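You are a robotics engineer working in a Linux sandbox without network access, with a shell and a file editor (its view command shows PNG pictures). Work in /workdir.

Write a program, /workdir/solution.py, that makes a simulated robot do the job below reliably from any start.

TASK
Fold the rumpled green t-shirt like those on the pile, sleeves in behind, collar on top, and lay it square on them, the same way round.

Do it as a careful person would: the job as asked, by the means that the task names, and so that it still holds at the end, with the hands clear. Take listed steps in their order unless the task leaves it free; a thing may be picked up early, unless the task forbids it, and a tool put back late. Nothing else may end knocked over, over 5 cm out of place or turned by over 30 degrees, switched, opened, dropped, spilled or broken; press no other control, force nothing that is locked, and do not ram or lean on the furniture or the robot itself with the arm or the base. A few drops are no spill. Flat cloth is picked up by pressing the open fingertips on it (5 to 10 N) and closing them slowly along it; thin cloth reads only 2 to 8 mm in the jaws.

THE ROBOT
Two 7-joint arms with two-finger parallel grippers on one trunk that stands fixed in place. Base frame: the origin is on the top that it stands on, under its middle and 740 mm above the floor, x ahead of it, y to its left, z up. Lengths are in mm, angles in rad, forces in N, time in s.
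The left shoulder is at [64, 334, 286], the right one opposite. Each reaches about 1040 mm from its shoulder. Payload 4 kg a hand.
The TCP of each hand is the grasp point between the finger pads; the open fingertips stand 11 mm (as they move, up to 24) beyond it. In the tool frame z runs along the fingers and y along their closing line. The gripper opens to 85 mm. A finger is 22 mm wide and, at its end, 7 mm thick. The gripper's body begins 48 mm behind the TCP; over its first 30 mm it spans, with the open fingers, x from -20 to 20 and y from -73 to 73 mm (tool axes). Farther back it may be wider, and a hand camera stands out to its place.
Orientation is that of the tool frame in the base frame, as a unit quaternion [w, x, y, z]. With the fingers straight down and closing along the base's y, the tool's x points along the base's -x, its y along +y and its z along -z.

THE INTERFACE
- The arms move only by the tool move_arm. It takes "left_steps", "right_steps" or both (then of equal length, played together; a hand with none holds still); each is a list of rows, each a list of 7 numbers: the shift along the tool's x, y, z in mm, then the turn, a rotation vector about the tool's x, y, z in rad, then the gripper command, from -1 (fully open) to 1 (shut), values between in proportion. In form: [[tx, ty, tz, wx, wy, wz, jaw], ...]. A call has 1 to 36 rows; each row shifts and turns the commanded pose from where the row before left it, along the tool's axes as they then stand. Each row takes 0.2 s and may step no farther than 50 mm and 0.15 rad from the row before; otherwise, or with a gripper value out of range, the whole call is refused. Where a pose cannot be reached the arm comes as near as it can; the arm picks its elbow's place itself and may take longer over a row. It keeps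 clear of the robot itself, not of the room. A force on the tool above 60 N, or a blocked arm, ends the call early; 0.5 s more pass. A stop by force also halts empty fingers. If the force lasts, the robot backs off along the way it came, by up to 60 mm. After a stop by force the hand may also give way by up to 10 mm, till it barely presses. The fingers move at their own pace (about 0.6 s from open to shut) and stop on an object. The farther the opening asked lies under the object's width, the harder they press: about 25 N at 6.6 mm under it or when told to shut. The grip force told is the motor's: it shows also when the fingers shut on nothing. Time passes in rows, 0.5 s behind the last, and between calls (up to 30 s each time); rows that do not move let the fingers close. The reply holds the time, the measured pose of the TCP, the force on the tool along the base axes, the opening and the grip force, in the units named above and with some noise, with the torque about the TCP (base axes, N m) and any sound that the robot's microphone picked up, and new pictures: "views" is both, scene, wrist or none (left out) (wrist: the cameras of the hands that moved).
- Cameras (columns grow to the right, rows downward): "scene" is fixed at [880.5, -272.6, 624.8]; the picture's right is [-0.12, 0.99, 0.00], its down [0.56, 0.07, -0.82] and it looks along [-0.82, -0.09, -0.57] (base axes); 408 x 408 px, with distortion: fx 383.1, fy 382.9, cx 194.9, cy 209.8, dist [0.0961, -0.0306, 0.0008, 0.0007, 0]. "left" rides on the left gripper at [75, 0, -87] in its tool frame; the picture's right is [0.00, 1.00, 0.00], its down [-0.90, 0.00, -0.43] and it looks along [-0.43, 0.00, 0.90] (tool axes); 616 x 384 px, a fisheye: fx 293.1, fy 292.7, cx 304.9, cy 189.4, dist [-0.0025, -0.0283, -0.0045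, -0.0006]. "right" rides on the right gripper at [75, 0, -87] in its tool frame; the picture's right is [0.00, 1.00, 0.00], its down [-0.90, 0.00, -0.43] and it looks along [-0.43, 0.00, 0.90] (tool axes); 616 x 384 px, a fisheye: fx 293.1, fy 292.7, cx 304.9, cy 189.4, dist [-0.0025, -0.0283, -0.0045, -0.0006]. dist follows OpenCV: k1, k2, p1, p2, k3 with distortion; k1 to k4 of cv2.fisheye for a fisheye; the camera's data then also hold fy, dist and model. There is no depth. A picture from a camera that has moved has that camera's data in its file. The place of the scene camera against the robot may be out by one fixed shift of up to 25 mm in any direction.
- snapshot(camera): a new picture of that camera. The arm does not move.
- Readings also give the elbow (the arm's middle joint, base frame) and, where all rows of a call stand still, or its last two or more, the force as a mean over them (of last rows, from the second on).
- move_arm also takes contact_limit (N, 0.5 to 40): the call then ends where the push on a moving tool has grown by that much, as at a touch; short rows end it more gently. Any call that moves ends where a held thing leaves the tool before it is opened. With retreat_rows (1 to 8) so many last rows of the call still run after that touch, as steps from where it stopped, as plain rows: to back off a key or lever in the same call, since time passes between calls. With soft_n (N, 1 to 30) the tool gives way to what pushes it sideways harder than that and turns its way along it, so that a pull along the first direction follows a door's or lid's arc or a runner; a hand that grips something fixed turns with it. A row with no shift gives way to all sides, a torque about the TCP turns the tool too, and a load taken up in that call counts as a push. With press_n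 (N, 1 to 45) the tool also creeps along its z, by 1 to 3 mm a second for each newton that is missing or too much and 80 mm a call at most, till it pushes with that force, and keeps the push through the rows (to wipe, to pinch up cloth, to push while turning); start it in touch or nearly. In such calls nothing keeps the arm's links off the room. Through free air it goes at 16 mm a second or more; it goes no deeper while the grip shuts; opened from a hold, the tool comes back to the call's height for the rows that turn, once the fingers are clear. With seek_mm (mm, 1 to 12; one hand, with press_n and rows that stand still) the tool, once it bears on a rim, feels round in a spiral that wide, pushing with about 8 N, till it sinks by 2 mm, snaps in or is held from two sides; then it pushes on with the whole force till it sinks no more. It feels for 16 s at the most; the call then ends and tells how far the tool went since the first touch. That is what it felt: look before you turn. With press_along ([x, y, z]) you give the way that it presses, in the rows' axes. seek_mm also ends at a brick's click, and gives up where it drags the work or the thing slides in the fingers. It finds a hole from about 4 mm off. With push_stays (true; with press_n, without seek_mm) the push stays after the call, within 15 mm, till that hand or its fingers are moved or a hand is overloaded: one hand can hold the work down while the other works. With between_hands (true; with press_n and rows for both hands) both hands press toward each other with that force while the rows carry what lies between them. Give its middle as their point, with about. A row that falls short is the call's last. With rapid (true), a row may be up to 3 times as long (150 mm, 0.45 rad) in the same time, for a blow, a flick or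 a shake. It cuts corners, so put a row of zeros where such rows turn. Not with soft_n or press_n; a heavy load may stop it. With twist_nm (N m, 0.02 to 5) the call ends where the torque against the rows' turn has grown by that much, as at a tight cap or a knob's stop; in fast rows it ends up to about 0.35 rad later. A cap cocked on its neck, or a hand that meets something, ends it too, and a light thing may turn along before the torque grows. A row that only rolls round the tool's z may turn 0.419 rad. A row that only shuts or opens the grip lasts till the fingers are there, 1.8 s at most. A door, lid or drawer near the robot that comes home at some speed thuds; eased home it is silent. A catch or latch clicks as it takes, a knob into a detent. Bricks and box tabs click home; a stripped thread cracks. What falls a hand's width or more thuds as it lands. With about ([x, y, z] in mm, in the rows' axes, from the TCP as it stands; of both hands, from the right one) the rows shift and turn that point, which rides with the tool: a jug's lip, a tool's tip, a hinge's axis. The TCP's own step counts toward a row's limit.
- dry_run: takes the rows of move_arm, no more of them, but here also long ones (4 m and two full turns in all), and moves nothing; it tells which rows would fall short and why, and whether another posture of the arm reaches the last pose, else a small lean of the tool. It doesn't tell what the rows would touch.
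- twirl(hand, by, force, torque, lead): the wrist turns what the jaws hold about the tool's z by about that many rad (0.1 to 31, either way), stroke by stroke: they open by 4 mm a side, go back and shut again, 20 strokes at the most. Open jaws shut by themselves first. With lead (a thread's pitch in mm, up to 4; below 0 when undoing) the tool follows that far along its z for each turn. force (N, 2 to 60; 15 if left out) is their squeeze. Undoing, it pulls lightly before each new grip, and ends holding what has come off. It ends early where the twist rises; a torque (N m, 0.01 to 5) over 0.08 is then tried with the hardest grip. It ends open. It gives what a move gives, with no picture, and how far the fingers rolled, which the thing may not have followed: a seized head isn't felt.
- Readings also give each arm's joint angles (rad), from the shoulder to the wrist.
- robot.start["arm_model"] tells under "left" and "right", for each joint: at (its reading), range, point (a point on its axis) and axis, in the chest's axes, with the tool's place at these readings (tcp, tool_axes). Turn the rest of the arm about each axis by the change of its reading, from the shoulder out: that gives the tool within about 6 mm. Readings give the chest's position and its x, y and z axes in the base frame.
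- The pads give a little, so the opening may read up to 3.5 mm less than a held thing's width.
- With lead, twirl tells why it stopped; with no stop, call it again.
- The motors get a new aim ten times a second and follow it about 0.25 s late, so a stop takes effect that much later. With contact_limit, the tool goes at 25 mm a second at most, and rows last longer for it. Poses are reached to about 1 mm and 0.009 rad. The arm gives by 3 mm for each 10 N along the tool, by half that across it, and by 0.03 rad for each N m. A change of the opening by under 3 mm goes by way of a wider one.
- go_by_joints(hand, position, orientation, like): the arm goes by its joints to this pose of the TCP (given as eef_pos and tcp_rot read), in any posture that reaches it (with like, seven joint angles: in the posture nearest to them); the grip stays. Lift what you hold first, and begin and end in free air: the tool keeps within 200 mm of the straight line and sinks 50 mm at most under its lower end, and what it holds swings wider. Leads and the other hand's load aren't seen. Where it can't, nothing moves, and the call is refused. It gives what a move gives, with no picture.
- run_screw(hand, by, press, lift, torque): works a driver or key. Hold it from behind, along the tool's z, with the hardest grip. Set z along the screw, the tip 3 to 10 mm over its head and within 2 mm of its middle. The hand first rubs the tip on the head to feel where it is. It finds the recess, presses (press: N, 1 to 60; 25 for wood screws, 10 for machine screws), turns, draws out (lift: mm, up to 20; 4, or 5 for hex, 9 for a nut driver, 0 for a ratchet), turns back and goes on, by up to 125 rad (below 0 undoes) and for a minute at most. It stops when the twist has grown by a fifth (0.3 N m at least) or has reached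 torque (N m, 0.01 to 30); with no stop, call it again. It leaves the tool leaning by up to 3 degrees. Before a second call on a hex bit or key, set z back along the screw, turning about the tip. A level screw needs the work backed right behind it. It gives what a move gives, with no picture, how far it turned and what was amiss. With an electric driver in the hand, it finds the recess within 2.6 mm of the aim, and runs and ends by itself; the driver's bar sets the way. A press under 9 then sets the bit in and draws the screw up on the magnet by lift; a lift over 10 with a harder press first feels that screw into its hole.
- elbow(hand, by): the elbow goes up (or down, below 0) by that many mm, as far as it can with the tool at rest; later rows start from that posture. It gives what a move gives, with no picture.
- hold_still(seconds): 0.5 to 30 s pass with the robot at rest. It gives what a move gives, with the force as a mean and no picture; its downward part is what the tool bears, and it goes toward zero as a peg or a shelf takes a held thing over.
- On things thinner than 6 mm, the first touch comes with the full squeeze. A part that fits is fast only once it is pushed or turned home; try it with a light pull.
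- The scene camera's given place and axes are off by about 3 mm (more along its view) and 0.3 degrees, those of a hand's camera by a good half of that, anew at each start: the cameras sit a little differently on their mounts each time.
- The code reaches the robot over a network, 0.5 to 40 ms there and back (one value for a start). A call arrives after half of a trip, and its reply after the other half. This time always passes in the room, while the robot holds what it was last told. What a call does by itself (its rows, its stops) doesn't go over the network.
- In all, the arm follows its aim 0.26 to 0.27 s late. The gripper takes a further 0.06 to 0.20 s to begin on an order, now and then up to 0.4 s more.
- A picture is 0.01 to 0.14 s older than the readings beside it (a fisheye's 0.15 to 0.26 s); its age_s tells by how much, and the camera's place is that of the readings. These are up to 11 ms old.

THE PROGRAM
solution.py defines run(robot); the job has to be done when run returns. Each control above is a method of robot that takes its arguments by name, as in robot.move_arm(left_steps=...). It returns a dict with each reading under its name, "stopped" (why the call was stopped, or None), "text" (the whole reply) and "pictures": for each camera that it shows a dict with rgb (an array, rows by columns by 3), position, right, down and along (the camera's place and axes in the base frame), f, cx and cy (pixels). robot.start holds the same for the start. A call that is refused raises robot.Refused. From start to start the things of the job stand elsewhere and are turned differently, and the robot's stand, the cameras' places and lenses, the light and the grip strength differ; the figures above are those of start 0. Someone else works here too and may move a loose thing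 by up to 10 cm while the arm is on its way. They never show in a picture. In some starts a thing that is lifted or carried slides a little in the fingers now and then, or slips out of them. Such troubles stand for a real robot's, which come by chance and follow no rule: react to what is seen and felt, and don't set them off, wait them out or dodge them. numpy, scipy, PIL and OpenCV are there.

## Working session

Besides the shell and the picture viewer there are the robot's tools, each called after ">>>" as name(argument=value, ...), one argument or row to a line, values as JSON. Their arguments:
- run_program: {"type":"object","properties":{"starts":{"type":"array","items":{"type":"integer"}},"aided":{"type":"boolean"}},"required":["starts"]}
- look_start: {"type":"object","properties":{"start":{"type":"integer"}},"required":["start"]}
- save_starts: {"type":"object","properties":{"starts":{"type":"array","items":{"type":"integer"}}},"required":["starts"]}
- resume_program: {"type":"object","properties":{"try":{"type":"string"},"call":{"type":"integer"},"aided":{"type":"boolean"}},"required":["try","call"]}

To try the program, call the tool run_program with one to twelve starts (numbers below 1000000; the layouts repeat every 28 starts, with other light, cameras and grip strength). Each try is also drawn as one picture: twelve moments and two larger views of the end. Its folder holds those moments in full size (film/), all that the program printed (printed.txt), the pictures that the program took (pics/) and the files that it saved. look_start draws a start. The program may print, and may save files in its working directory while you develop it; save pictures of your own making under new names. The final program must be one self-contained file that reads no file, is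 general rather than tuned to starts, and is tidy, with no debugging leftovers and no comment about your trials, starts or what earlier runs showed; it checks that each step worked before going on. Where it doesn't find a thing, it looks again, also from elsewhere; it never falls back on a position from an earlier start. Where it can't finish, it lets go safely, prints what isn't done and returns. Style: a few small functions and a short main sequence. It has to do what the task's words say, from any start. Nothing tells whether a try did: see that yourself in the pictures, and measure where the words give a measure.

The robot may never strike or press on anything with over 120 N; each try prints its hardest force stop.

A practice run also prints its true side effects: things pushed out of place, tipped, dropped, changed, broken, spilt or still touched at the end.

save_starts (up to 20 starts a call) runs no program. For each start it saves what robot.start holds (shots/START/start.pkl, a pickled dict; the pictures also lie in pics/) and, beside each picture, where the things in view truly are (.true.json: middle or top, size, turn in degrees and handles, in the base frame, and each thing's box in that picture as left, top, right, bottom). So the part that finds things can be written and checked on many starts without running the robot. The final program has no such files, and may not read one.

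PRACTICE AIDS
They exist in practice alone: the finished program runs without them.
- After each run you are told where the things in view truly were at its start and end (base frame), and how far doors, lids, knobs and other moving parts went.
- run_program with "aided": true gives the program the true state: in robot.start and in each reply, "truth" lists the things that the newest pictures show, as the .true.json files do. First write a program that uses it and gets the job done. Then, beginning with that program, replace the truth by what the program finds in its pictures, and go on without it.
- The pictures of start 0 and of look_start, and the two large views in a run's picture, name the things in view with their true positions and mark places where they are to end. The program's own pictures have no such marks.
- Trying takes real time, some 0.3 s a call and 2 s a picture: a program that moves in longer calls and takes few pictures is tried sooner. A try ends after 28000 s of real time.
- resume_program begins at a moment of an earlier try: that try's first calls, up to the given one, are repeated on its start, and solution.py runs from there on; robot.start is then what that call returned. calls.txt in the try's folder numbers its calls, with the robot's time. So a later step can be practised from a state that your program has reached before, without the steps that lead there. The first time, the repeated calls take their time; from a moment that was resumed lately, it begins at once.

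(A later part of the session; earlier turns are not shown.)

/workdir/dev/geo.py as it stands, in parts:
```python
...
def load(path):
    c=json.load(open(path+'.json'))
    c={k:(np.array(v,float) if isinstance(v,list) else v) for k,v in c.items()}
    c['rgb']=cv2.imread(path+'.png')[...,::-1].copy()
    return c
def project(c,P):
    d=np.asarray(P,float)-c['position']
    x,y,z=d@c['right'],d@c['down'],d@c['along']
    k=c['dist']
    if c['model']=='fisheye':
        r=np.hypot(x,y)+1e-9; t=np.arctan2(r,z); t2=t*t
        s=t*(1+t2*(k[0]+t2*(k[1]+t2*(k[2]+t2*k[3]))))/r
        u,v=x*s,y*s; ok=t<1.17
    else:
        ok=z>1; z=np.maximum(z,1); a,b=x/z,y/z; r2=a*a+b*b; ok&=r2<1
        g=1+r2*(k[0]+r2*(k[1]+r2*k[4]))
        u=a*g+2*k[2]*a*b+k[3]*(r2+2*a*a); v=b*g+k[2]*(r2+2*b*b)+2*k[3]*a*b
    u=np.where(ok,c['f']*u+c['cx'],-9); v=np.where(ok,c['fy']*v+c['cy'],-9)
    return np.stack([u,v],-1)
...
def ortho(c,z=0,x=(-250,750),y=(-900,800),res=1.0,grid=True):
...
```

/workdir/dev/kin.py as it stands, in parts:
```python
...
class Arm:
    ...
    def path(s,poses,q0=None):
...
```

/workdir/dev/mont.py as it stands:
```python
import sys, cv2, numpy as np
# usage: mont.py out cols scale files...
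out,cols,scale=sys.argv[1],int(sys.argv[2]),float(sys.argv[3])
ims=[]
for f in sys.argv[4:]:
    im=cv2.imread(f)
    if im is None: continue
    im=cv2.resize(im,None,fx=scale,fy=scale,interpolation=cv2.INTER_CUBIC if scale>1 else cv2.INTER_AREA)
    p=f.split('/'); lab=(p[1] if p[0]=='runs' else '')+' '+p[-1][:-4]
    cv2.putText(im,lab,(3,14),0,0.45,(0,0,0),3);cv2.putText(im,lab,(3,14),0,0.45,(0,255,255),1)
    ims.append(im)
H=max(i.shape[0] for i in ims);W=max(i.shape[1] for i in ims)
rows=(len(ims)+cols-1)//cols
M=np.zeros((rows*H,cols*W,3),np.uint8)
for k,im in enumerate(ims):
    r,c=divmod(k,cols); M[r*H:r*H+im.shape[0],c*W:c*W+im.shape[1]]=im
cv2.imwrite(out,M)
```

View /workdir/dev/v.png

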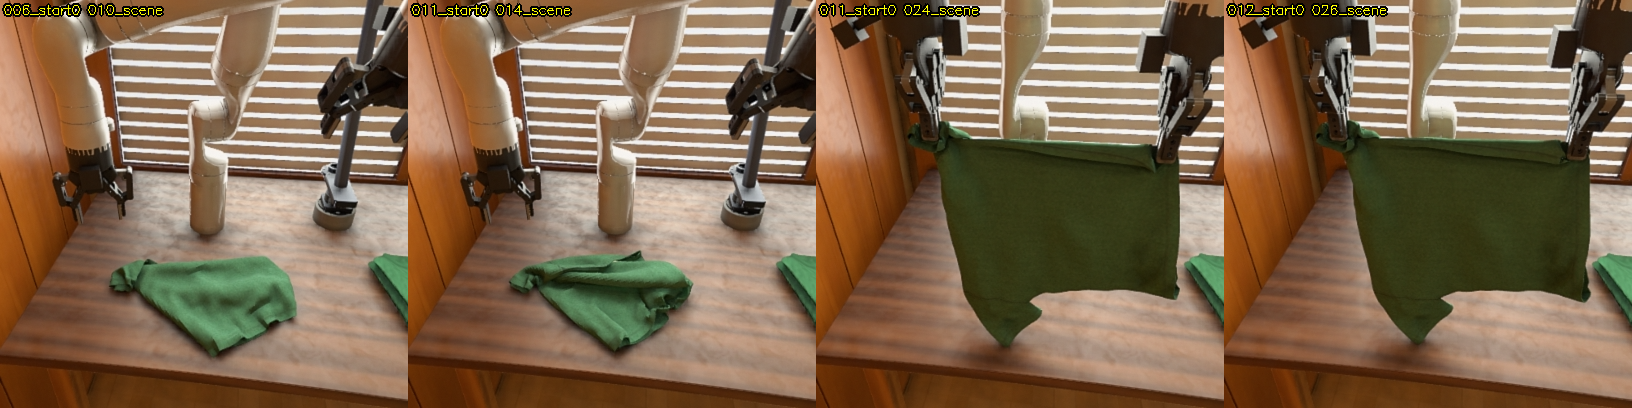

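```bash
cd /workdir
python3 - <<'E'
import sys,glob; sys.path.insert(0,'dev')
from geo import *
import numpy as np
I=[]
for s in range(1,28):
    f=sorted(glob.glob(f'runs/00[789]_start{s}/pics/*_right.png'))[-1][:-4]
    c=load(f); 
    def col(x0,x1,y0,y1):
        return np.median(ortho(c,x=(x0,x1),y=(y0,y1),res=2,grid=False).reshape(-1,3),0).astype(int)
    e={4:387,24:437,26:437}.get(s,487)
    print(s,'table',col(e-25,e-5,0,200),'floor',col(e+10,e+40,0,200),'wall',col(300,400,-880,-800),'mid',col(150,200,50,70), c['cx'],c['cy'],c['dist'])
E
```

```text
1 table [171 127  96] floor [174 128  69] wall [209 121  35] mid [195 171 159] 304.9 189.4 [-0.0025 -0.0283 -0.0045 -0.0006]
2 table [137  98  70] floor [121  85  43] wall [176 101  28] mid [154 139 133] 304.9 189.4 [-0.0025 -0.0283 -0.0045 -0.0006]
3 table [171 126  92] floor [150 108  60] wall [162  86  25] mid [185 167 160] 304.9 189.4 [-0.0025 -0.0283 -0.0045 -0.0006]
4 table [151 108  76] floor [157 110  53] wall [208 116  32] mid [164 134 110] 304.9 189.4 [-0.0025 -0.0283 -0.0045 -0.0006]
5 table [149 102  67] floor [156 112  54] wall [190 106  26] mid [148 128 110] 304.9 189.4 [-0.0025 -0.0283 -0.0045 -0.0006]
6 table [183 122  85] floor [145  98  49] wall [184  93  22] mid [96 77 55] 304.9 189.4 [-0.0025 -0.0283 -0.0045 -0.0006]
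7 table [142  94  61] floor [153 105  51] wall [198 111  29] mid [158 126 106] 304.9 189.4 [-0.0025 -0.0283 -0.0045 -0.0006]
8 table [177 125  81] floor [157 115  56] wall [148  72  11] mid [61 82 57] 304.9 189.4 [-0.0025 -0.0283 -0.0045 -0.0006]
9 table [177 123  79] floor [168 118  58] wall [182  98  24] mid [200 154 118] 304.9 189.4 [-0.0025 -0.0283 -0.0045 -0.0006]
10 table [150 110  78] floor [150 114  60] wall [141  73  17] mid [142 123 113] 304.9 189.4 [-0.0025 -0.0283 -0.0045 -0.0006]
11 table [119  86  62] floor [138 100  51] wall [118  59  11] mid [104  82  70] 304.9 189.4 [-0.0025 -0.0283 -0.0045 -0.0006]
12 table [137  90  61] floor [121  83  43] wall [134  66  13] mid [117 102 101] 304.9 189.4 [-0.0025 -0.0283 -0.0045 -0.0006]
13 table [126  92  65] floor [131 100  53] wall [110  56  10] mid [45 71 52] 304.9 189.4 [-0.0025 -0.0283 -0.0045 -0.0006]
14 table [165 120  89] floor [164 121  65] wall [166  93  25] mid [180 152 143] 304.9 189.4 [-0.0025 -0.0283 -0.0045 -0.0006]
15 table [138  95  64] floor [159 111  55] wall [158  87  22] mid [130  93  71] 304.9 189.4 [-0.0025 -0.0283 -0.0045 -0.0006]
16 table [158 116  80] floor [147 110  57] wall [148  79  18] mid [ 73 136  95] 304.9 189.4 [-0.0025 -0.0283 -0.0045 -0.0006]
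17 table [107  72  46] floor [169 120  60] wall [129  61  10] mid [119  83  66] 304.9 189.4 [-0.0025 -0.0283 -0.0045 -0.0006]
18 table [149 112  78] floor [123  85  40] wall [111  54  10] mid [142 109  86] 304.9 189.4 [-0.0025 -0.0283 -0.0045 -0.0006]
19 table [180 130  85] floor [172 122  58] wall [141  71  15] mid [169 128  97] 304.9 189.4 [-0.0025 -0.0283 -0.0045 -0.0006]
20 table [173 119  79] floor [154 111  57] wall [131  63  11] mid [ 93 156 106] 304.9 189.4 [-0.0025 -0.0283 -0.0045 -0.0006]
21 table [158 111  72] floor [162 113  54] wall [176  98  24] mid [167 122  84] 304.9 189.4 [-0.0025 -0.0283 -0.0045 -0.0006]
22 table [149 101  71] floor [169 121  64] wall [154  79  19] mid [163 116  90] 304.9 189.4 [-0.0025 -0.0283 -0.0045 -0.0006]
23 table [148 100  70] floor [163 113  57] wall [152  76  17] mid [166 115  83] 304.9 189.4 [-0.0025 -0.0283 -0.0045 -0.0006]
24 table [135  93  65] floor [135  91  45] wall [135  67  14] mid [121 119  86] 304.9 189.4 [-0.0025 -0.0283 -0.0045 -0.0006]
25 table [170 120  86] floor [193 143  74] wall [164  85  20] mid [ 79 135  93] 304.9 189.4 [-0.0025 -0.0283 -0.0045 -0.0006]
26 table [142  94  61] floor [170 119  57] wall [140  67  13] mid [117  83  66] 304.9 189.4 [-0.0025 -0.0283 -0.0045 -0.0006]
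27 table [152 111  75] floor [141 103  51] wall [126  64  13] mid [149 113  88] 304.9 189.4 [-0.0025 -0.0283 -0.0045 -0.0006]
```

```bash
cd /workdir; cat > dev/p1_motion.py <<'E'
import cv2
import numpy as np
from scipy import ndimage
from scipy.spatial.transform import Rotation

HANDS = ("left", "right")
SHOULDER = {"left": np.array([60.0, 330.0, 286.0]), "right": np.array([60.0, -330.0, 286.0])}
UPPER_ARM, FOREARM, HAND = 421.0, 314.0, 310.0
X, Y, Z = np.eye(3)


class Trouble(Exception):
    """A step did not work; the hands let go and the shirt is looked at anew."""


def unit(v):
    return np.asarray(v, float) / max(np.linalg.norm(v), 1e-9)


def at(xy, z):
    return np.array([xy[0], xy[1], z], float)


def turn(axis, angle):
    return Rotation.from_rotvec(unit(axis) * angle).as_matrix()


def heading(angle):
    return np.array([np.cos(angle), np.sin(angle)])


def angle_of(v):
    return np.arctan2(v[1], v[0])


def wrap(angle):
    return (angle + np.pi) % (2 * np.pi) - np.pi


def down(camera=0.0):
    """Fingers straight down, with the hand camera standing out toward this heading."""
    return turn(Z, camera) @ np.diag([1.0, -1.0, -1.0])


def leaned(rot, toward, angle):
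    """The orientation with the hand's body leaned over in a level direction."""
    return turn(np.cross(Z, at(toward, 0)), angle) @ rot


def strain(hand, pos, rot):
    """How far elbow or wrist would be bent past their easy range at this pose."""
    v = pos - HAND * rot[:, 2] - SHOULDER[hand]
    d = np.linalg.norm(v)
    straight = (d * d - UPPER_ARM ** 2 - FOREARM ** 2) / (2 * UPPER_ARM * FOREARM)
    dip = np.arccos(np.clip((d * d + FOREARM ** 2 - UPPER_ARM ** 2) / (2 * d * FOREARM), -1, 1))
    forearm = np.cos(dip) * v / d - np.sin(dip) * unit(Z - v * v[2] / d ** 2)
    wrist = np.arccos(np.clip(forearm @ rot[:, 2], -1, 1))
    return max(0.0, -0.75 - straight, straight - 0.92, wrist - 1.9)


def reachable(hand, pos, rot, away=X):
    """The orientation, leaned as little as the arm needs: back for far places, away for near ones."""
    back = SHOULDER[hand] - pos
    options = (leaned(rot, way, angle) for angle in np.arange(0, 1.3, 0.02) for way in (back, away))
    return next((r for r in options if strain(hand, pos, r) == 0), rot)


def jaw_for(opening):
    return 1 - 2 * opening / 85.0


class Arms:
    """Straight-line moves of one or both hands, given in the base frame."""

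    def __init__(self, robot):
        self.robot = robot
        self.state = robot.start
        self.opening = {h: 85.0 if self.width(h) > 20 else 0.0 for h in HANDS}
        self.wish = {h: self.rot(h) for h in HANDS}

    def pos(self, hand):
        return np.array(self.state[hand + "_eef_pos"], float)

    def rot(self, hand):
        return Rotation.from_quat(np.roll(self.state[hand + "_tcp_rot"], -1)).as_matrix()

    def width(self, hand):
        return self.state[hand + "_gripper_width"]

    def force(self, hand):
        return np.array(self.state[hand + "_ft_force"], float)

    def go(self, *legs, hold=0, **options):
        """Each leg maps hands to (position, orientation, opening); what is left out or None stays."""
        hands = [h for h in HANDS if any(h in leg for leg in legs)]
        now = {h: (self.pos(h), self.rot(h), self.opening[h]) for h in hands}
        rows = {h: [] for h in hands}
        for leg in legs:
            goal, count = dict(now), leg.get("rows", 1)
            for h in set(leg) & set(HANDS):
                pos, rot, opening = (*leg[h], None, None)[:3]
                self.wish[h] = self.wish[h] if rot is None else rot
                if pos is not None:
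                    goal[h] = (np.asarray(pos, float), reachable(h, np.asarray(pos, float), self.wish[h]), goal[h][2])
                if opening is not None:
                    goal[h] = (*goal[h][:2], opening)
                count = max(count, np.linalg.norm(goal[h][0] - now[h][0]) / leg.get("step", 48),
                            Rotation.from_matrix(now[h][1].T @ goal[h][1]).magnitude() / 0.148)
            count = int(np.ceil(count))
            for h in hands:
                (p, r, w), (q, s, v) = now[h], goal[h]
                spin = Rotation.from_matrix(r.T @ s).as_rotvec() / count
                for i in range(count):
                    frame = r @ Rotation.from_rotvec(spin * i).as_matrix()
                    rows[h].append([*(frame.T @ (q - p) / count), *spin, jaw_for(w + (v - w) * (i + 1) / count)])
            now = goal
        for h in hands:
            rows[h] += [[0] * 6 + [jaw_for(now[h][2])]] * hold
            self.opening[h] = now[h][2]
        for i in range(0, len(rows[hands[0]]), 36):
            steps = {h + "_steps": np.array(rows[h][i:i + 36], float).tolist() for h in hands}
            self.state = self.robot.move_arm(**steps, **options)
            if self.state["stopped"] or "out of reach" in self.state["text"]:
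                break
        return max(np.linalg.norm(self.pos(h) - now[h][0]) for h in hands) < 12

    def picture(self, camera):
        return self.robot.snapshot(camera=camera)["pictures"][camera]


E
cat > dev/p2_vision.py <<'E'
CELL = 2.0
CORNER = np.array([-100.0, -900.0])
GRID = CORNER + CELL * np.stack(np.mgrid[:400, :900], -1)
PILE_LENGTH, PILE_WIDTH = 229.0, 189.0


def pixels(picture, points):
    """Where points of the base frame lie in a hand camera's picture, and whether they can be seen."""
    d = points - picture["position"]
    x, y, z = d @ picture["right"], d @ picture["down"], d @ picture["along"]
    r = np.hypot(x, y) + 1e-9
    theta = np.arctan2(r, z)
    scale = theta * np.polyval([*picture["dist"][3::-1], 1], theta ** 2) / r
    x, y = x * scale, y * scale
    u, v = picture["f"] * x + picture["cx"], picture["fy"] * y + picture["cy"]
    rows, cols = picture["rgb"].shape[:2]
    fingers = ((y > 0.09) & (np.abs(x) > 0.29)) | (y > 0.53)
    seen = (theta < 1.0) & (u > 1) & (u < cols - 2) & (v > 1) & (v < rows - 2) & ~fingers
    return u.astype(np.float32), v.astype(np.float32), seen


class View:
    """The plane at height z seen from above, each cell taken from the nearest camera that shows it."""

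    def __init__(self, pictures, z=4.0):
        points = np.dstack([GRID, np.full(GRID.shape[:2], z)])
        self.rgb = np.zeros(points.shape, np.uint8)
        nearest = np.full(points.shape[:2], np.inf)
        for picture in pictures:
            u, v, seen = pixels(picture, points)
            distance = np.linalg.norm(points - picture["position"], axis=-1)
            take = seen & (distance < nearest)
            self.rgb[take] = cv2.remap(np.ascontiguousarray(picture["rgb"]), u, v, cv2.INTER_LINEAR)[take]
            nearest[take] = distance[take]
        self.seen = np.isfinite(nearest)
        r, g, b = np.moveaxis(np.log(cv2.GaussianBlur(self.rgb, (0, 0), 0.7) + 6.0), -1, 0)
        self.yellow = 2 * g - r - b
        green = ndimage.binary_opening((g - r > 0.1) & (g - b > 0.03) & self.seen, iterations=1)
        pale = (np.minimum(r, b) > np.median(g[green]) - 0.05) & (g - r > -0.08) if green.any() else green
        wrapped = ndimage.binary_fill_holes(ndimage.binary_closing(green, iterations=2))
        self.print = ndimage.binary_opening(wrapped & ~green & pale)
        self.cloth = wrapped

    def patches(self, without=None):
        """The pieces of green cloth, largest first."""
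        labels, count = ndimage.label(self.cloth if without is None else self.cloth & ~without)
        found = [labels == i for i in range(1, count + 1) if np.count_nonzero(labels == i) * CELL ** 2 > 4000]
        return sorted(found, key=np.count_nonzero, reverse=True)


def first_rise(profile, places):
    """The place at which the table's colour first gives way to a yellower one."""
    known = np.isfinite(profile)
    profile, places = ndimage.median_filter(profile[known], 5), places[known]
    rise = np.array([np.min(profile[i + 2:i + 12]) - np.median(profile[i - 12:i - 2]) for i in range(12, len(profile) - 12)])
    if not len(rise) or rise.max() < 0.1:
        return None
    first = np.argmax(rise > max(0.1, 0.5 * rise.max()))
    return places[12 + first + int(np.argmax(np.gradient(profile)[12 + first:24 + first]))]


def table_edges(view):
    """The x of the table's front edge and the y of the wall at its right end."""
    bare = np.ma.array(view.yellow, mask=~view.seen | ndimage.binary_dilation(view.cloth, iterations=8))
    x, y = GRID[:, 0, 0], GRID[0, :, 1]
    front = first_rise(np.ma.median(bare[x > 250][:, np.abs(y - 50) < 300], axis=1).filled(np.nan), x[x > 250])
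    if front is None:
        return None
    rows = bare[(x > 180) & (x < front - 10)][:, y < -250]
    wall = first_rise(np.ma.median(rows, axis=0).filled(np.nan)[::-1], y[y < -250][::-1])
    return None if wall is None else (front, wall)


def packet_pose(patch, print_):
    """Middle, unit direction toward the collar, length and width of a folded shirt lying print up."""
    points = GRID[patch]
    middle, size, degrees = cv2.minAreaRect(points.astype(np.float32))
    along = heading(np.radians(degrees) + (np.pi / 2 if size[0] < size[1] else 0))
    if (print_ & patch).any() and (GRID[print_ & patch].mean(0) - middle) @ along > 0:
        along = -along
    return np.array(middle), along, max(size), min(size)


E
cat > dev/t1.py <<'E'
import sys,glob,json,time; sys.path.insert(0,'dev')
from geo import load
exec(open('dev/p1_motion.py').read()+open('dev/p2_vision.py').read())
I=[]
for s in range(1,28):
    d=sorted(glob.glob(f'runs/00[789]_start{s}'))[-1]
    P=[load(sorted(glob.glob(f'{d}/pics/*_{h}.png'))[-1][:-4]) for h in HANDS]
    t=time.time(); v=View(P); v2=View(P,42)
    print(s,table_edges(v),[(np.round(a).tolist(),round(np.degrees(angle_of(b))-90),round(c),round(e),int((v2.print&p).sum()*4)) for p in v2.patches() for a,b,c,e in [packet_pose(p,v2.print)]], round(time.time()-t,2))
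    im=v.rgb.copy(); im[v.cloth&~ndimage.binary_erosion(v.cloth)]=(255,0,255); im[v.print]=(255,0,0); I.append(im[20:330,100:800])
cv2.imwrite('dev/v.png',cv2.resize(np.vstack([np.hstack(I[i:i+4]) for i in range(0,24,4)]),None,fx=.7,fy=.7,interpolation=cv2.INTER_AREA)[...,::-1])
E
python3 dev/t1.py
```

```text
1 (np.float64(490.0), np.float64(-416.0)) [([310.0, 429.0], -260, 217, 188, 3620), ([327.0, -122.0], 0, 244, 174, 0)] 0.77
2 (np.float64(492.0), np.float64(-466.0)) [([327.0, 453.0], -259, 215, 187, 5192), ([299.0, -175.0], 25, 242, 174, 0)] 0.53
3 (np.float64(494.0), np.float64(-466.0)) [([307.0, 368.0], 65, 219, 181, 3284), ([292.0, -166.0], -3, 244, 176, 0)] 0.75
4 (np.float64(390.0), np.float64(-420.0)) [([270.0, -94.0], 29, 246, 173, 0), ([140.0, 510.0], -69, 214, 174, 0)] 0.68
5 (np.float64(490.0), np.float64(-464.0)) [([286.0, 414.0], -260, 212, 185, 4300), ([293.0, -95.0], 59, 234, 198, 0)] 0.64
6 (np.float64(490.0), np.float64(-754.0)) [([222.0, 158.0], -260, 217, 180, 4348), ([275.0, -387.0], 9, 233, 176, 0)] 0.69
7 (np.float64(490.0), np.float64(-462.0)) [([315.0, 450.0], 82, 212, 182, 4704), ([311.0, -132.0], 36, 231, 172, 0)] 0.65
8 (np.float64(490.0), np.float64(-760.0)) [([226.0, 149.0], -265, 216, 180, 4684), ([296.0, -476.0], 0, 212, 196, 0)] 0.66
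9 (np.float64(490.0), np.float64(-466.0)) [([288.0, 501.0], -251, 214, 192, 3512), ([375.0, -186.0], 15, 240, 172, 0)] 0.58
10 (np.float64(490.0), np.float64(-566.0)) [([292.0, 341.0], 66, 215, 180, 4312), ([332.0, -205.0], -7, 242, 175, 0)] 0.67
11 (np.float64(490.0), np.float64(-464.0)) [([334.0, 398.0], -264, 215, 184, 3768), ([306.0, -180.0], 41, 246, 176, 0)] 0.67
12 (np.float64(490.0), np.float64(-760.0)) [([283.0, 143.0], 63, 216, 186, 4472), ([299.0, -469.0], 87, 202, 198, 0)] 0.58
13 (np.float64(486.0), np.float64(-668.0)) [([260.0, 132.0], 86, 215, 203, 4460), ([284.0, -295.0], 0, 238, 176, 0)] 0.62
14 (np.float64(490.0), np.float64(-470.0)) [([280.0, 446.0], -242, 216, 187, 4248), ([346.0, -165.0], 37, 243, 173, 0)] 0.61
15 (np.float64(490.0), np.float64(-414.0)) [([295.0, 402.0], -266, 214, 181, 3852), ([269.0, -139.0], 25, 242, 173, 0)] 0.63
16 (np.float64(486.0), np.float64(-760.0)) [([255.0, 128.0], -256, 214, 203, 3984), ([266.0, -465.0], 81, 206, 204, 0)] 0.63
17 (np.float64(488.0), np.float64(-764.0)) [([340.0, 76.0], 84, 216, 202, 4412), ([379.0, -401.0], 10, 237, 171, 0)] 0.55
18 (np.float64(490.0), np.float64(-466.0)) [([279.0, 445.0], 89, 215, 183, 3872), ([272.0, -114.0], -158, 247, 173, 60)] 0.59
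19 (np.float64(488.0), np.float64(-464.0)) [([292.0, 473.0], -259, 215, 185, 4416), ([277.0, -107.0], 72, 225, 200, 0)] 0.67
20 (np.float64(486.0), np.float64(-764.0)) [([237.0, 117.0], 66, 223, 196, 5408), ([303.0, -375.0], 24, 236, 173, 0)] 0.6
21 (np.float64(486.0), np.float64(-418.0)) [([244.0, 542.0], 75, 203, 182, 4500), ([292.0, -134.0], 28, 241, 173, 0)] 0.66
22 (np.float64(488.0), np.float64(-468.0)) [([305.0, 362.0], 69, 215, 179, 4372), ([303.0, -127.0], 7, 242, 171, 0)] 0.66
23 (np.float64(486.0), np.float64(-466.0)) [([292.0, 416.0], 80, 214, 180, 4824), ([294.0, -96.0], 14, 245, 171, 0)] 0.58
24 (np.float64(438.0), np.float64(-420.0)) [([237.0, 522.0], -242, 217, 190, 3900), ([279.0, -70.0], 0, 240, 174, 0)] 0.46
25 (np.float64(486.0), np.float64(-768.0)) [([327.0, -459.0], 8, 237, 173, 0), ([236.0, 87.0], 68, 226, 195, 4780)] 0.64
26 (np.float64(440.0), np.float64(-414.0)) [([295.0, -48.0], 34, 238, 173, 0), ([174.0, 536.0], 72, 211, 198, 0)] 0.56
27 (np.float64(490.0), np.float64(-466.0)) [([288.0, 416.0], -238, 216, 183, 4020), ([274.0, -115.0], 40, 248, 174, 0)] 0.54
```

View /workdir/dev/v.png

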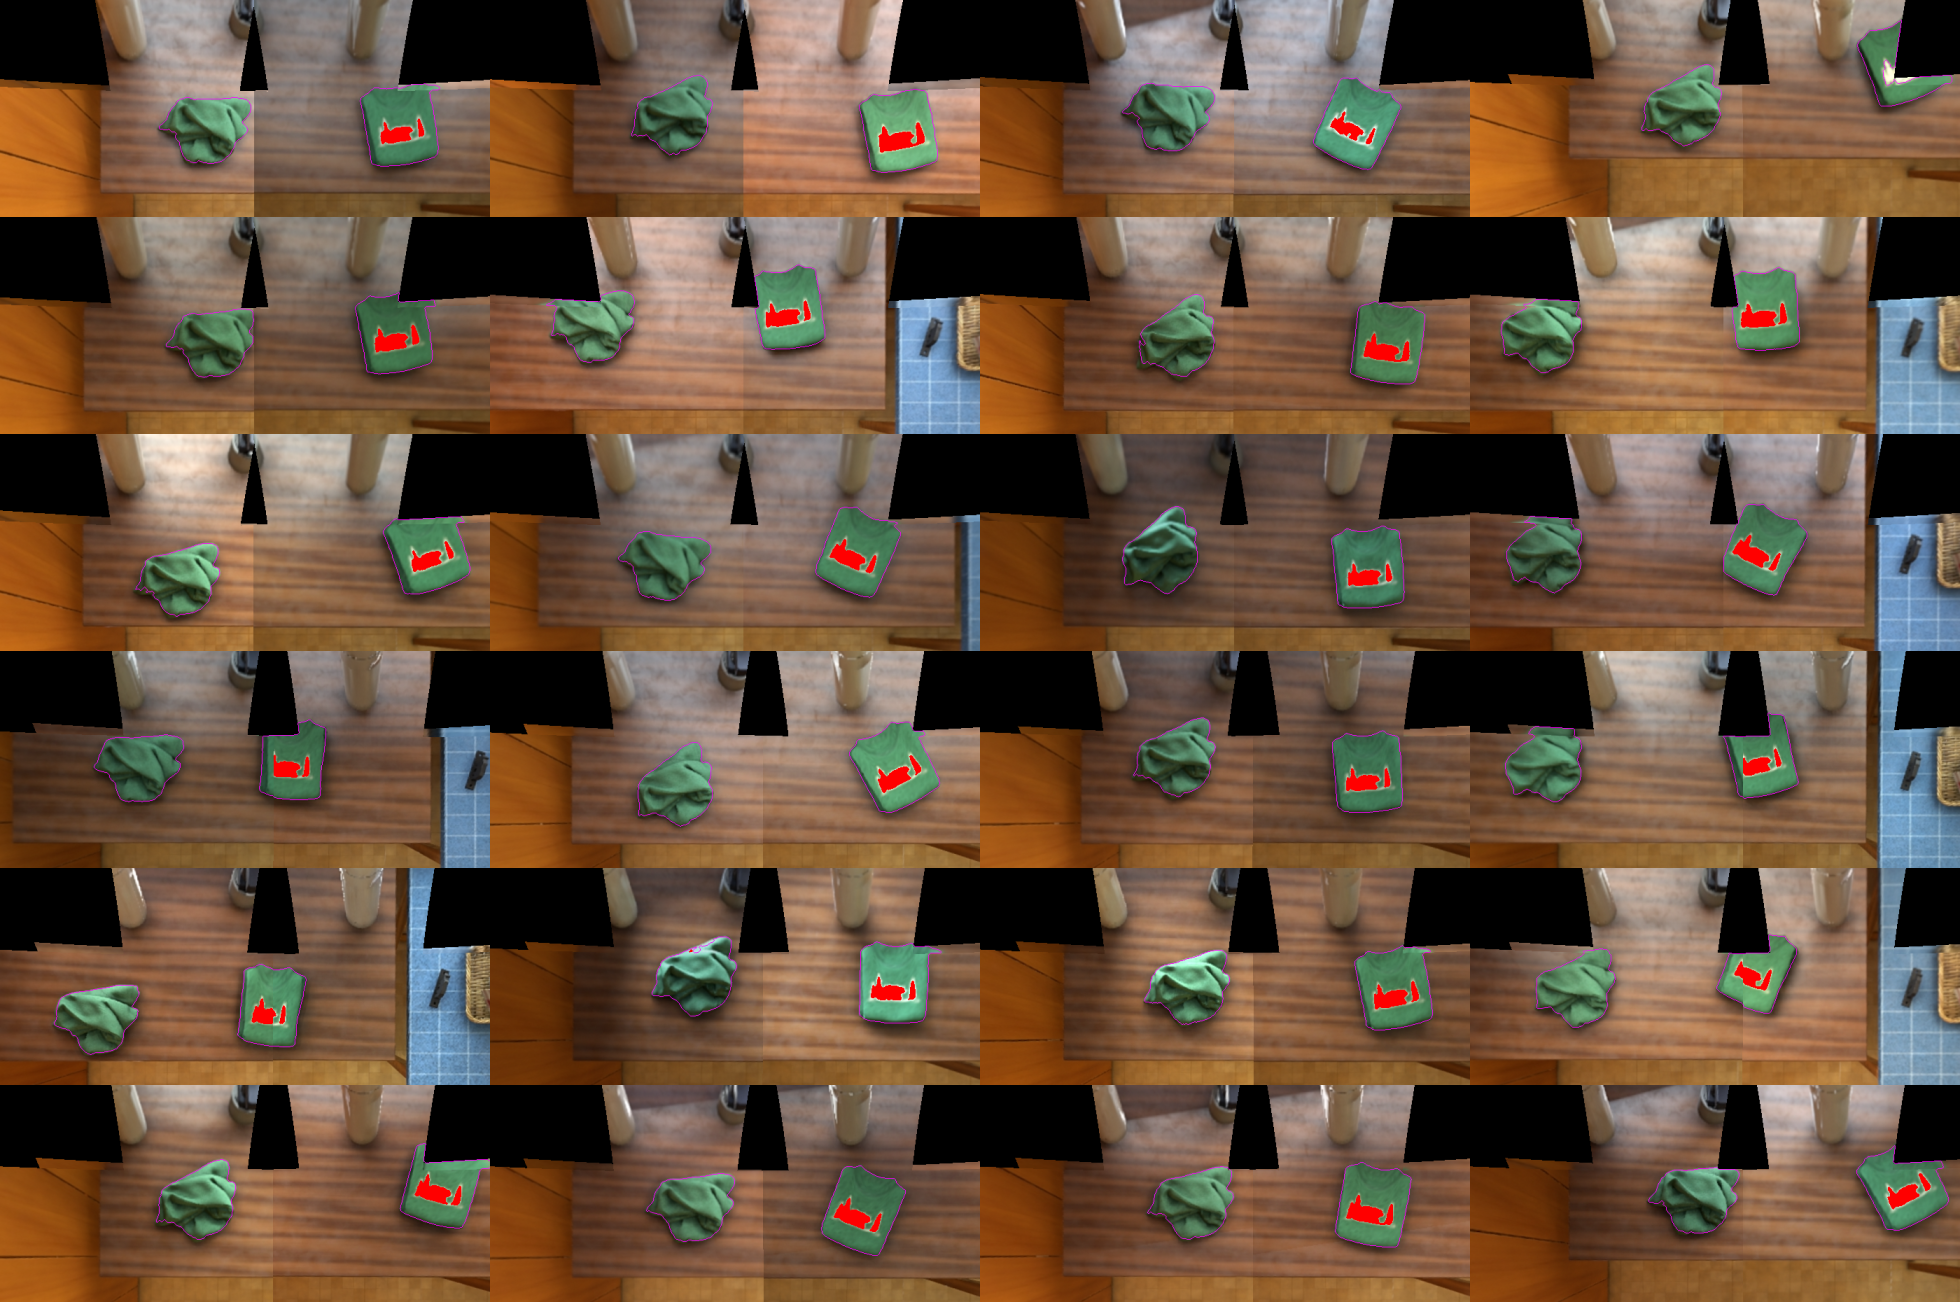

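```bash
cd /workdir; python3 - <<'E'
s=open('dev/p1_motion.py').read()
s=s.replace("UPPER_ARM, FOREARM, HAND = 421.0, 314.0, 310.0","UPPER_ARM, FOREARM, HAND, TIP = 421.0, 314.0, 334.0, 24.0")
s=s.replace('''    """Straight-line moves of one or both hands, given in the base frame."""''','''    """Straight-line moves of one or both hands; a position is that of the shut fingers' tips."""''')
s=s.replace('''np.array(self.state[hand + "_eef_pos"], float)''','''np.array(self.state[hand + "_eef_pos"], float) + TIP * self.rot(hand)[:, 2]''')
s=s.replace('leg.get("step", 48)','leg.get("step", 46)')
s=s.replace('''                for i in range(count):
                    frame = r @ Rotation.from_rotvec(spin * i).as_matrix()
                    rows[h].append([*(frame.T @ (q - p) / count), *spin, jaw_for(w + (v - w) * (i + 1) / count)])
''','''                swing = TIP * (Z - Rotation.from_rotvec(spin).apply(Z))
                for i in range(count):
                    shift = (r @ Rotation.from_rotvec(spin * i).as_matrix()).T @ (q - p) / count + swing
                    rows[h].append([*shift, *spin, jaw_for(w + (v - w) * (i + 1) / count)])
''')
open('dev/p1_motion.py','w').write(s)
E
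cat > dev/p3_shape.py <<'E'
HALF_OUTLINE = np.array([(0, 150), (258, 143), (245, 183), (315, 212), (368, 165), (393, 125), (418, 55)], float)
OUTLINE = np.vstack([HALF_OUTLINE, HALF_OUTLINE[::-1] * (1, -1)])


def resampled(polygon, step):
    closed = np.vstack([polygon, polygon[:1]])
    run = np.r_[0, np.cumsum(np.linalg.norm(np.diff(closed, axis=0), axis=1))]
    places = np.arange(0, run[-1], step)
    return np.stack([np.interp(places, run, closed[:, i]) for i in (0, 1)], -1)


def rim(patch, step=4.0):
    """Evenly spaced points around a patch."""
    contour = max(cv2.findContours(patch.astype(np.uint8), cv2.RETR_EXTERNAL, cv2.CHAIN_APPROX_NONE)[0], key=len)
    return resampled(ndimage.gaussian_filter1d(CORNER + CELL * contour[:, 0, ::-1], 1.0, axis=0, mode="wrap"), step)


def placed(points, pose):
    """Points given along and across a shirt, in the base frame; pose is its hem's middle and its heading."""
    along = heading(pose[2])
    return pose[:2] + np.asarray(points, float) @ np.array([along, (-along[1], along[0])])


def sample(image, points):
    cells = np.clip(np.rint((points - CORNER) / CELL).astype(int), 0, np.array(image.shape[:2]) - 1)
    return image[cells[..., 0], cells[..., 1]]


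def fit_outline(patch, outline=OUTLINE):
    """The pose in which the outline best follows the patch's rim, and the mean miss."""
    depth = CELL * (ndimage.distance_transform_edt(patch) - ndimage.distance_transform_edt(~patch))
    miss = np.minimum(np.abs(depth), 20) + 0.1 * np.clip(depth, 0, 100)
    points = resampled(outline, 12.0)
    middle = points.mean(0)

    def best_near(centre, angles, reach, step):
        shifts = centre + np.stack(np.mgrid[-reach:reach + 1:step, -reach:reach + 1:step], -1).reshape(-1, 2)
        for angle in angles:
            costs = sample(miss, shifts[:, None] + placed(points - middle, np.array([0, 0, angle]))).mean(1)
            yield costs.min(), angle, shifts[costs.argmin()]

    coarse = sorted(best_near(GRID[patch].mean(0), np.arange(0, 6.28, 0.1), 96, 8), key=lambda c: c[0])[:6]
    cost, angle, centre = min((c for _, a, p in coarse for c in best_near(p, a + np.arange(-0.06, 0.07, 0.015), 10, 2)),
                              key=lambda c: c[0])
    return np.r_[placed(-middle, np.r_[centre, angle]), wrap(angle)], cost


E
cat > dev/dbg.py <<'E'
import time as _time, os as _os, pickle as _pickle
np.set_printoptions(precision=1, suppress=True, linewidth=200)
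class _Spy:
    def __init__(self, robot):
        self._r = robot; self.start = robot.start; self.Refused = robot.Refused; self.log = open('moves.txt', 'w'); self.n = 0; self.clock = robot.start['clock']
    def __getattr__(self, name):
        def call(**kw):
            t = _time.time(); s = getattr(self._r, name)(**kw); self.n += 1; self.clock = s.get('clock', self.clock)
            if name != 'snapshot':
                hs = [h for h in HANDS if h + '_steps' in kw or kw.get('hand') == h]
                line = '%d %s %s rt%.0f t%.1f %s ' % (self.n, name[:5], len(kw.get('left_steps', kw.get('right_steps', []))), _time.time() - t, s['clock'], 'STOP ' + s['stopped'][:70] if s['stopped'] else '')
                line += ' '.join('%s %s w%.1f F%s q%s e%s' % (h[0], np.round(s[h + '_eef_pos']).astype(int), s[h + '_gripper_width'], np.array(s[h + '_ft_force']), np.array(s[h + '_joint angles']), np.round(s[h + '_elbow']).astype(int)) for h in hs)
                for l in s['text'].splitlines():
                    if 'out of reach' in l or 'sound' in l or 'heard' in l or 'slip' in l:
                        line += '\n   ! ' + l; print('  !', self.n, l)
                if s['stopped'] and 'as much as was asked' not in s['stopped']: print('  STOP', self.n, s['stopped'])
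                self.log.write(line + '\n'); self.log.flush()
            return s
        return call
_count = [0]
def show(view, name, marks=(), lines=(), text=''):
    _count[0] += 1
    im = view.rgb.copy()
    px = lambda p: np.rint((np.asarray(p)[..., 1::-1] - CORNER[::-1]) / CELL).astype(np.int32)
    for l in lines: cv2.polylines(im, [px(l)], True, (255, 0, 255), 1)
    for m in marks: cv2.circle(im, tuple(map(int, px(m))), 4, (255, 0, 0), 1)
    _pickle.dump(dict(rgb=view.rgb, seen=view.seen, cloth=view.cloth, print=view.print), open('view%02d.pkl' % _count[0], 'wb'))
    cv2.imwrite('view%02d_%s.png' % (_count[0], name), im[..., ::-1])
E
cat > dev/e6.py <<'E'
def facing(hand, xy, across):
    camera = angle_of(across) + np.pi / 2
    return down(camera if heading(camera) @ (xy - SHOULDER[hand][:2]) > 0 else camera + np.pi)

def look(A, y):
    A.go({"left": ((370, y + 150, 420), down(), 85), "right": ((370, y - 150, 420), down(), 85)}, hold=1, views="wrist")
    return View([A.state["pictures"][h] for h in HANDS])

def pinch(A, spots, opening=36, plain=False):
    A.go({h: (at(p, 50), facing(h, p, d), opening) for h, (p, d) in spots.items()})
    if plain:
        A.go({h: (at(p, 6),) for h, (p, d) in spots.items()})
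        A.go({h: (at(p, 0),) for h, (p, d) in spots.items()}, {**{h: (at(p, 1), None, 0) for h, (p, d) in spots.items()}, "rows": 5}, hold=2, views="wrist")
    else:
        A.go({h: (at(p, 5),) for h, (p, d) in spots.items()})
        A.go({h: (None, None, 0) for h in spots}, press_n=7, views="wrist")

def hang(A, y, front):
    span = np.linalg.norm(A.pos("left") - A.pos("right")) + 2
    def both(x, z, lean=0):
        return {h: ((x, y + s * span / 2, z), leaned(facing(h, np.array([300, y + s * span / 2]), X), X, lean)) for h, s in zip(HANDS, (1, -1))}
    A.go({h: (A.pos(h) + 100 * Z,) for h in HANDS}, both(front - 60, 400), both(front + 40, 400), views="scene")
    A.go(both(front + 40, 200), both(330, 70), both(150, 14, 0.3), views="scene")
    return both

def run(robot):
    A = Arms(_Spy(robot))
    v = look(A, -250); p = v.patches()[0]; pose, cost = fit_outline(p); print(pose, cost)
    show(v, "a", lines=[placed(OUTLINE, pose)])
    pinch(A, {"left": (np.array([366, -72.]), heading(0.35)), "right": (np.array([458, -424.]), heading(0))})
    both = hang(A, -270, 487)
    A.go({h: (None, None, 30) for h in HANDS}, hold=2)
    A.go(both(200, 100, 0.3))
    v = look(A, -250); p = v.patches()[0]; pose, cost = fit_outline(p); print(pose, cost)
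    show(v, "b", lines=[placed(OUTLINE, pose)])
E
cat dev/p1_motion.py dev/p2_vision.py dev/p3_shape.py dev/dbg.py dev/e6.py > solution.py
cat > dev/t2.py <<'E'
import sys,glob,json,time; sys.path.insert(0,'dev')
from geo import load
exec(open('solution.py').read())
v=View([load(f'runs/012_start0/pics/029_{h}') for h in HANDS]); t=time.time()
pose,c=fit_outline(v.patches()[0]); print(pose,c,time.time()-t)
import os; os.chdir('/tmp'); show(v,'t',lines=[placed(OUTLINE,pose)])
E
python3 dev/t2.py
```

```text
[251.9 -86.   -1.3] 11.15837517166288 0.6441280841827393
```

>>> resume_program(
  try="012_start0",
  call=18,
)

```text
start 0: the program ran to its end; ended at 108 s after 9 calls; force stops 0; side effects: none; picture: runs/013_start0/film.png
truly, at the start (base frame, mm): green t-shirt middle [309.0, -297.0, 26.0]; folded green t-shirt middle [257.0, 152.0, 31.0], turned 101.0 degrees; folded green t-shirt middle [246.0, 140.0, 10.0], turned 98.0 degrees
truly, at the end (base frame, mm): green t-shirt middle [289.0, -305.0, 4.0]
[252.6 -85.5  -1.3] 11.170971680928695
[294.1 -79.7  -1.6] 8.709022659842955
```

```bash
cd /workdir; ls; ls runs; ls runs/013_start0 runs/013_start0/pics; cat runs/013_start0/moves.txt; cat runs/013_start0/printed.txt | tail -20
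```

```text
dev
pics
runs
shots
solution.py
start0
002_start1
004_start0
005_start0
006_start0
006_start28
006_start56
006_start84
007_start1
007_start10
007_start11
007_start12
007_start2
007_start3
007_start4
007_start5
007_start6
007_start7
007_start8
007_start9
008_start13
008_start14
008_start15
008_start16
008_start17
008_start18
008_start19
008_start20
008_start21
008_start22
008_start23
008_start24
009_start25
009_start26
009_start27
009_start4
010_start0
011_start0
012_start0
013_start0
runs/013_start0:
calls.txt
film
film.png
moves.txt
pics
printed.txt
solution.py
view01.pkl
view01_a.png
view02.pkl
view02_b.png

runs/013_start0/pics:
031_left.json
031_left.png
031_right.json
031_right.png
031_scene.json
031_scene.png
032_left.json
032_left.png
032_right.json
032_right.png
036_left.json
036_left.png
036_right.json
036_right.png
038_scene.json
038_scene.png
039_scene.json
039_scene.png
042_left.json
042_left.png
042_right.json
042_right.png
1 move_ 3 rt4 t85.2  l [370 -98 444] w85.2 F[ 0.5  0.4 -0.1] q[ 0.9  0.6 -0.1  0.6  0.1  1.9 -1. ] e[202 157 640] r [ 370 -402  444] w84.8 F[ 0.1 -0.2  0.3] q[ 0.1  0.   0.4  1.4 -0.   1.7  0.2] e[  70 -334  708]
2 move_ 11 rt3 t89.2  l [365 -73  72] w36.6 F[ 1.2 -0.3  0.3] q[ 0.7  0.8 -0.3  1.6  0.3  0.8  0. ] e[284 144 588] r [ 461 -421   74] w35.6 F[ 0.6  0.1 -0.9] q[ 0.1  0.6  0.5  2.  -0.5  0.7 -0.9] e[ 303 -305  629]
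3 move_ 1 rt3 t89.9  l [367 -74  29] w36.6 F[ 0.3 -0.9  0. ] q[ 0.7  0.8 -0.3  1.6  0.3  0.7  0. ] e[298 130 568] r [ 459 -423   27] w36.0 F[0.4 0.3 0.3] q[ 0.1  0.7  0.4  2.  -0.5  0.6 -0.8] e[ 332 -316  603]
4 move_ 1 rt47 t95.5  l [367 -74  26] w2.3 F[-0.9  0.5  6.9] q[ 0.7  0.8 -0.3  1.6  0.3  0.7  0. ] e[295 125 569] r [ 459 -424   27] w3.2 F[-1.   0.1  7.4] q[ 0.1  0.7  0.4  2.  -0.5  0.6 -0.8] e[ 338 -315  604]
5 move_ 13 rt31 t98.7  l [523 -85 421] w2.3 F[ 0.4 -0.5 -0.7] q[ 0.6  0.7 -0.4  0.4  0.3  1.8  0.8] e[289 166 594] r [ 526 -451  423] w3.2 F[ 0.   0.8 -0.1] q[ 0.1  0.5  0.7  1.  -0.3  1.8 -1.1] e[ 250 -323  662]
6 move_ 16 rt38 t102.6  l [157 -89  36] w2.3 F[ 0.5 -0.4  0.3] q[ 0.8  0.8 -0.6  1.8  0.2  0.7  0.2] e[286 112 568] r [ 163 -454   33] w3.2 F[0.2 0.1 0.2] q[ 0.   0.7  0.7  2.4 -0.3  0.5 -0.7] e[ 346 -335  596]
7 move_ 3 rt11 t104.2  l [157 -89  36] w30.6 F[0.2 0.6 0. ] q[ 0.8  0.8 -0.6  1.8  0.2  0.7  0.2] e[286 112 568] r [ 163 -454   33] w30.2 F[-1.   0.1  2.2] q[ 0.   0.7  0.7  2.4 -0.3  0.5 -0.7] e[ 346 -335  596]
8 move_ 3 rt9 t105.5  l [207 -88 123] w30.6 F[ 0.3 -0.5 -1.5] q[ 0.7  0.7 -0.6  1.7  0.1  1.   0.3] e[279 165 604] r [ 210 -451  122] w30.0 F[ 0.1  0.  -0.2] q[ 0.2  0.4  0.9  2.4 -0.1  0.8 -0.8] e[ 208 -305  678]
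9 move_ 12 rt7 t108.4  l [ 370 -102  440] w84.9 F[-0.1  0.2  0. ] q[ 0.9  0.6 -0.2  0.7  0.1  1.9 -1. ] e[209 160 641] r [ 370 -400  447] w85.2 F[ 0.7 -0.7 -0.5] q[ 0.5 -0.   0.7  1.4  0.   1.7  0.2] e[  68 -333  708]
[252.6 -85.5  -1.3] 11.170971680928695
[294.1 -79.7  -1.6] 8.709022659842955
```

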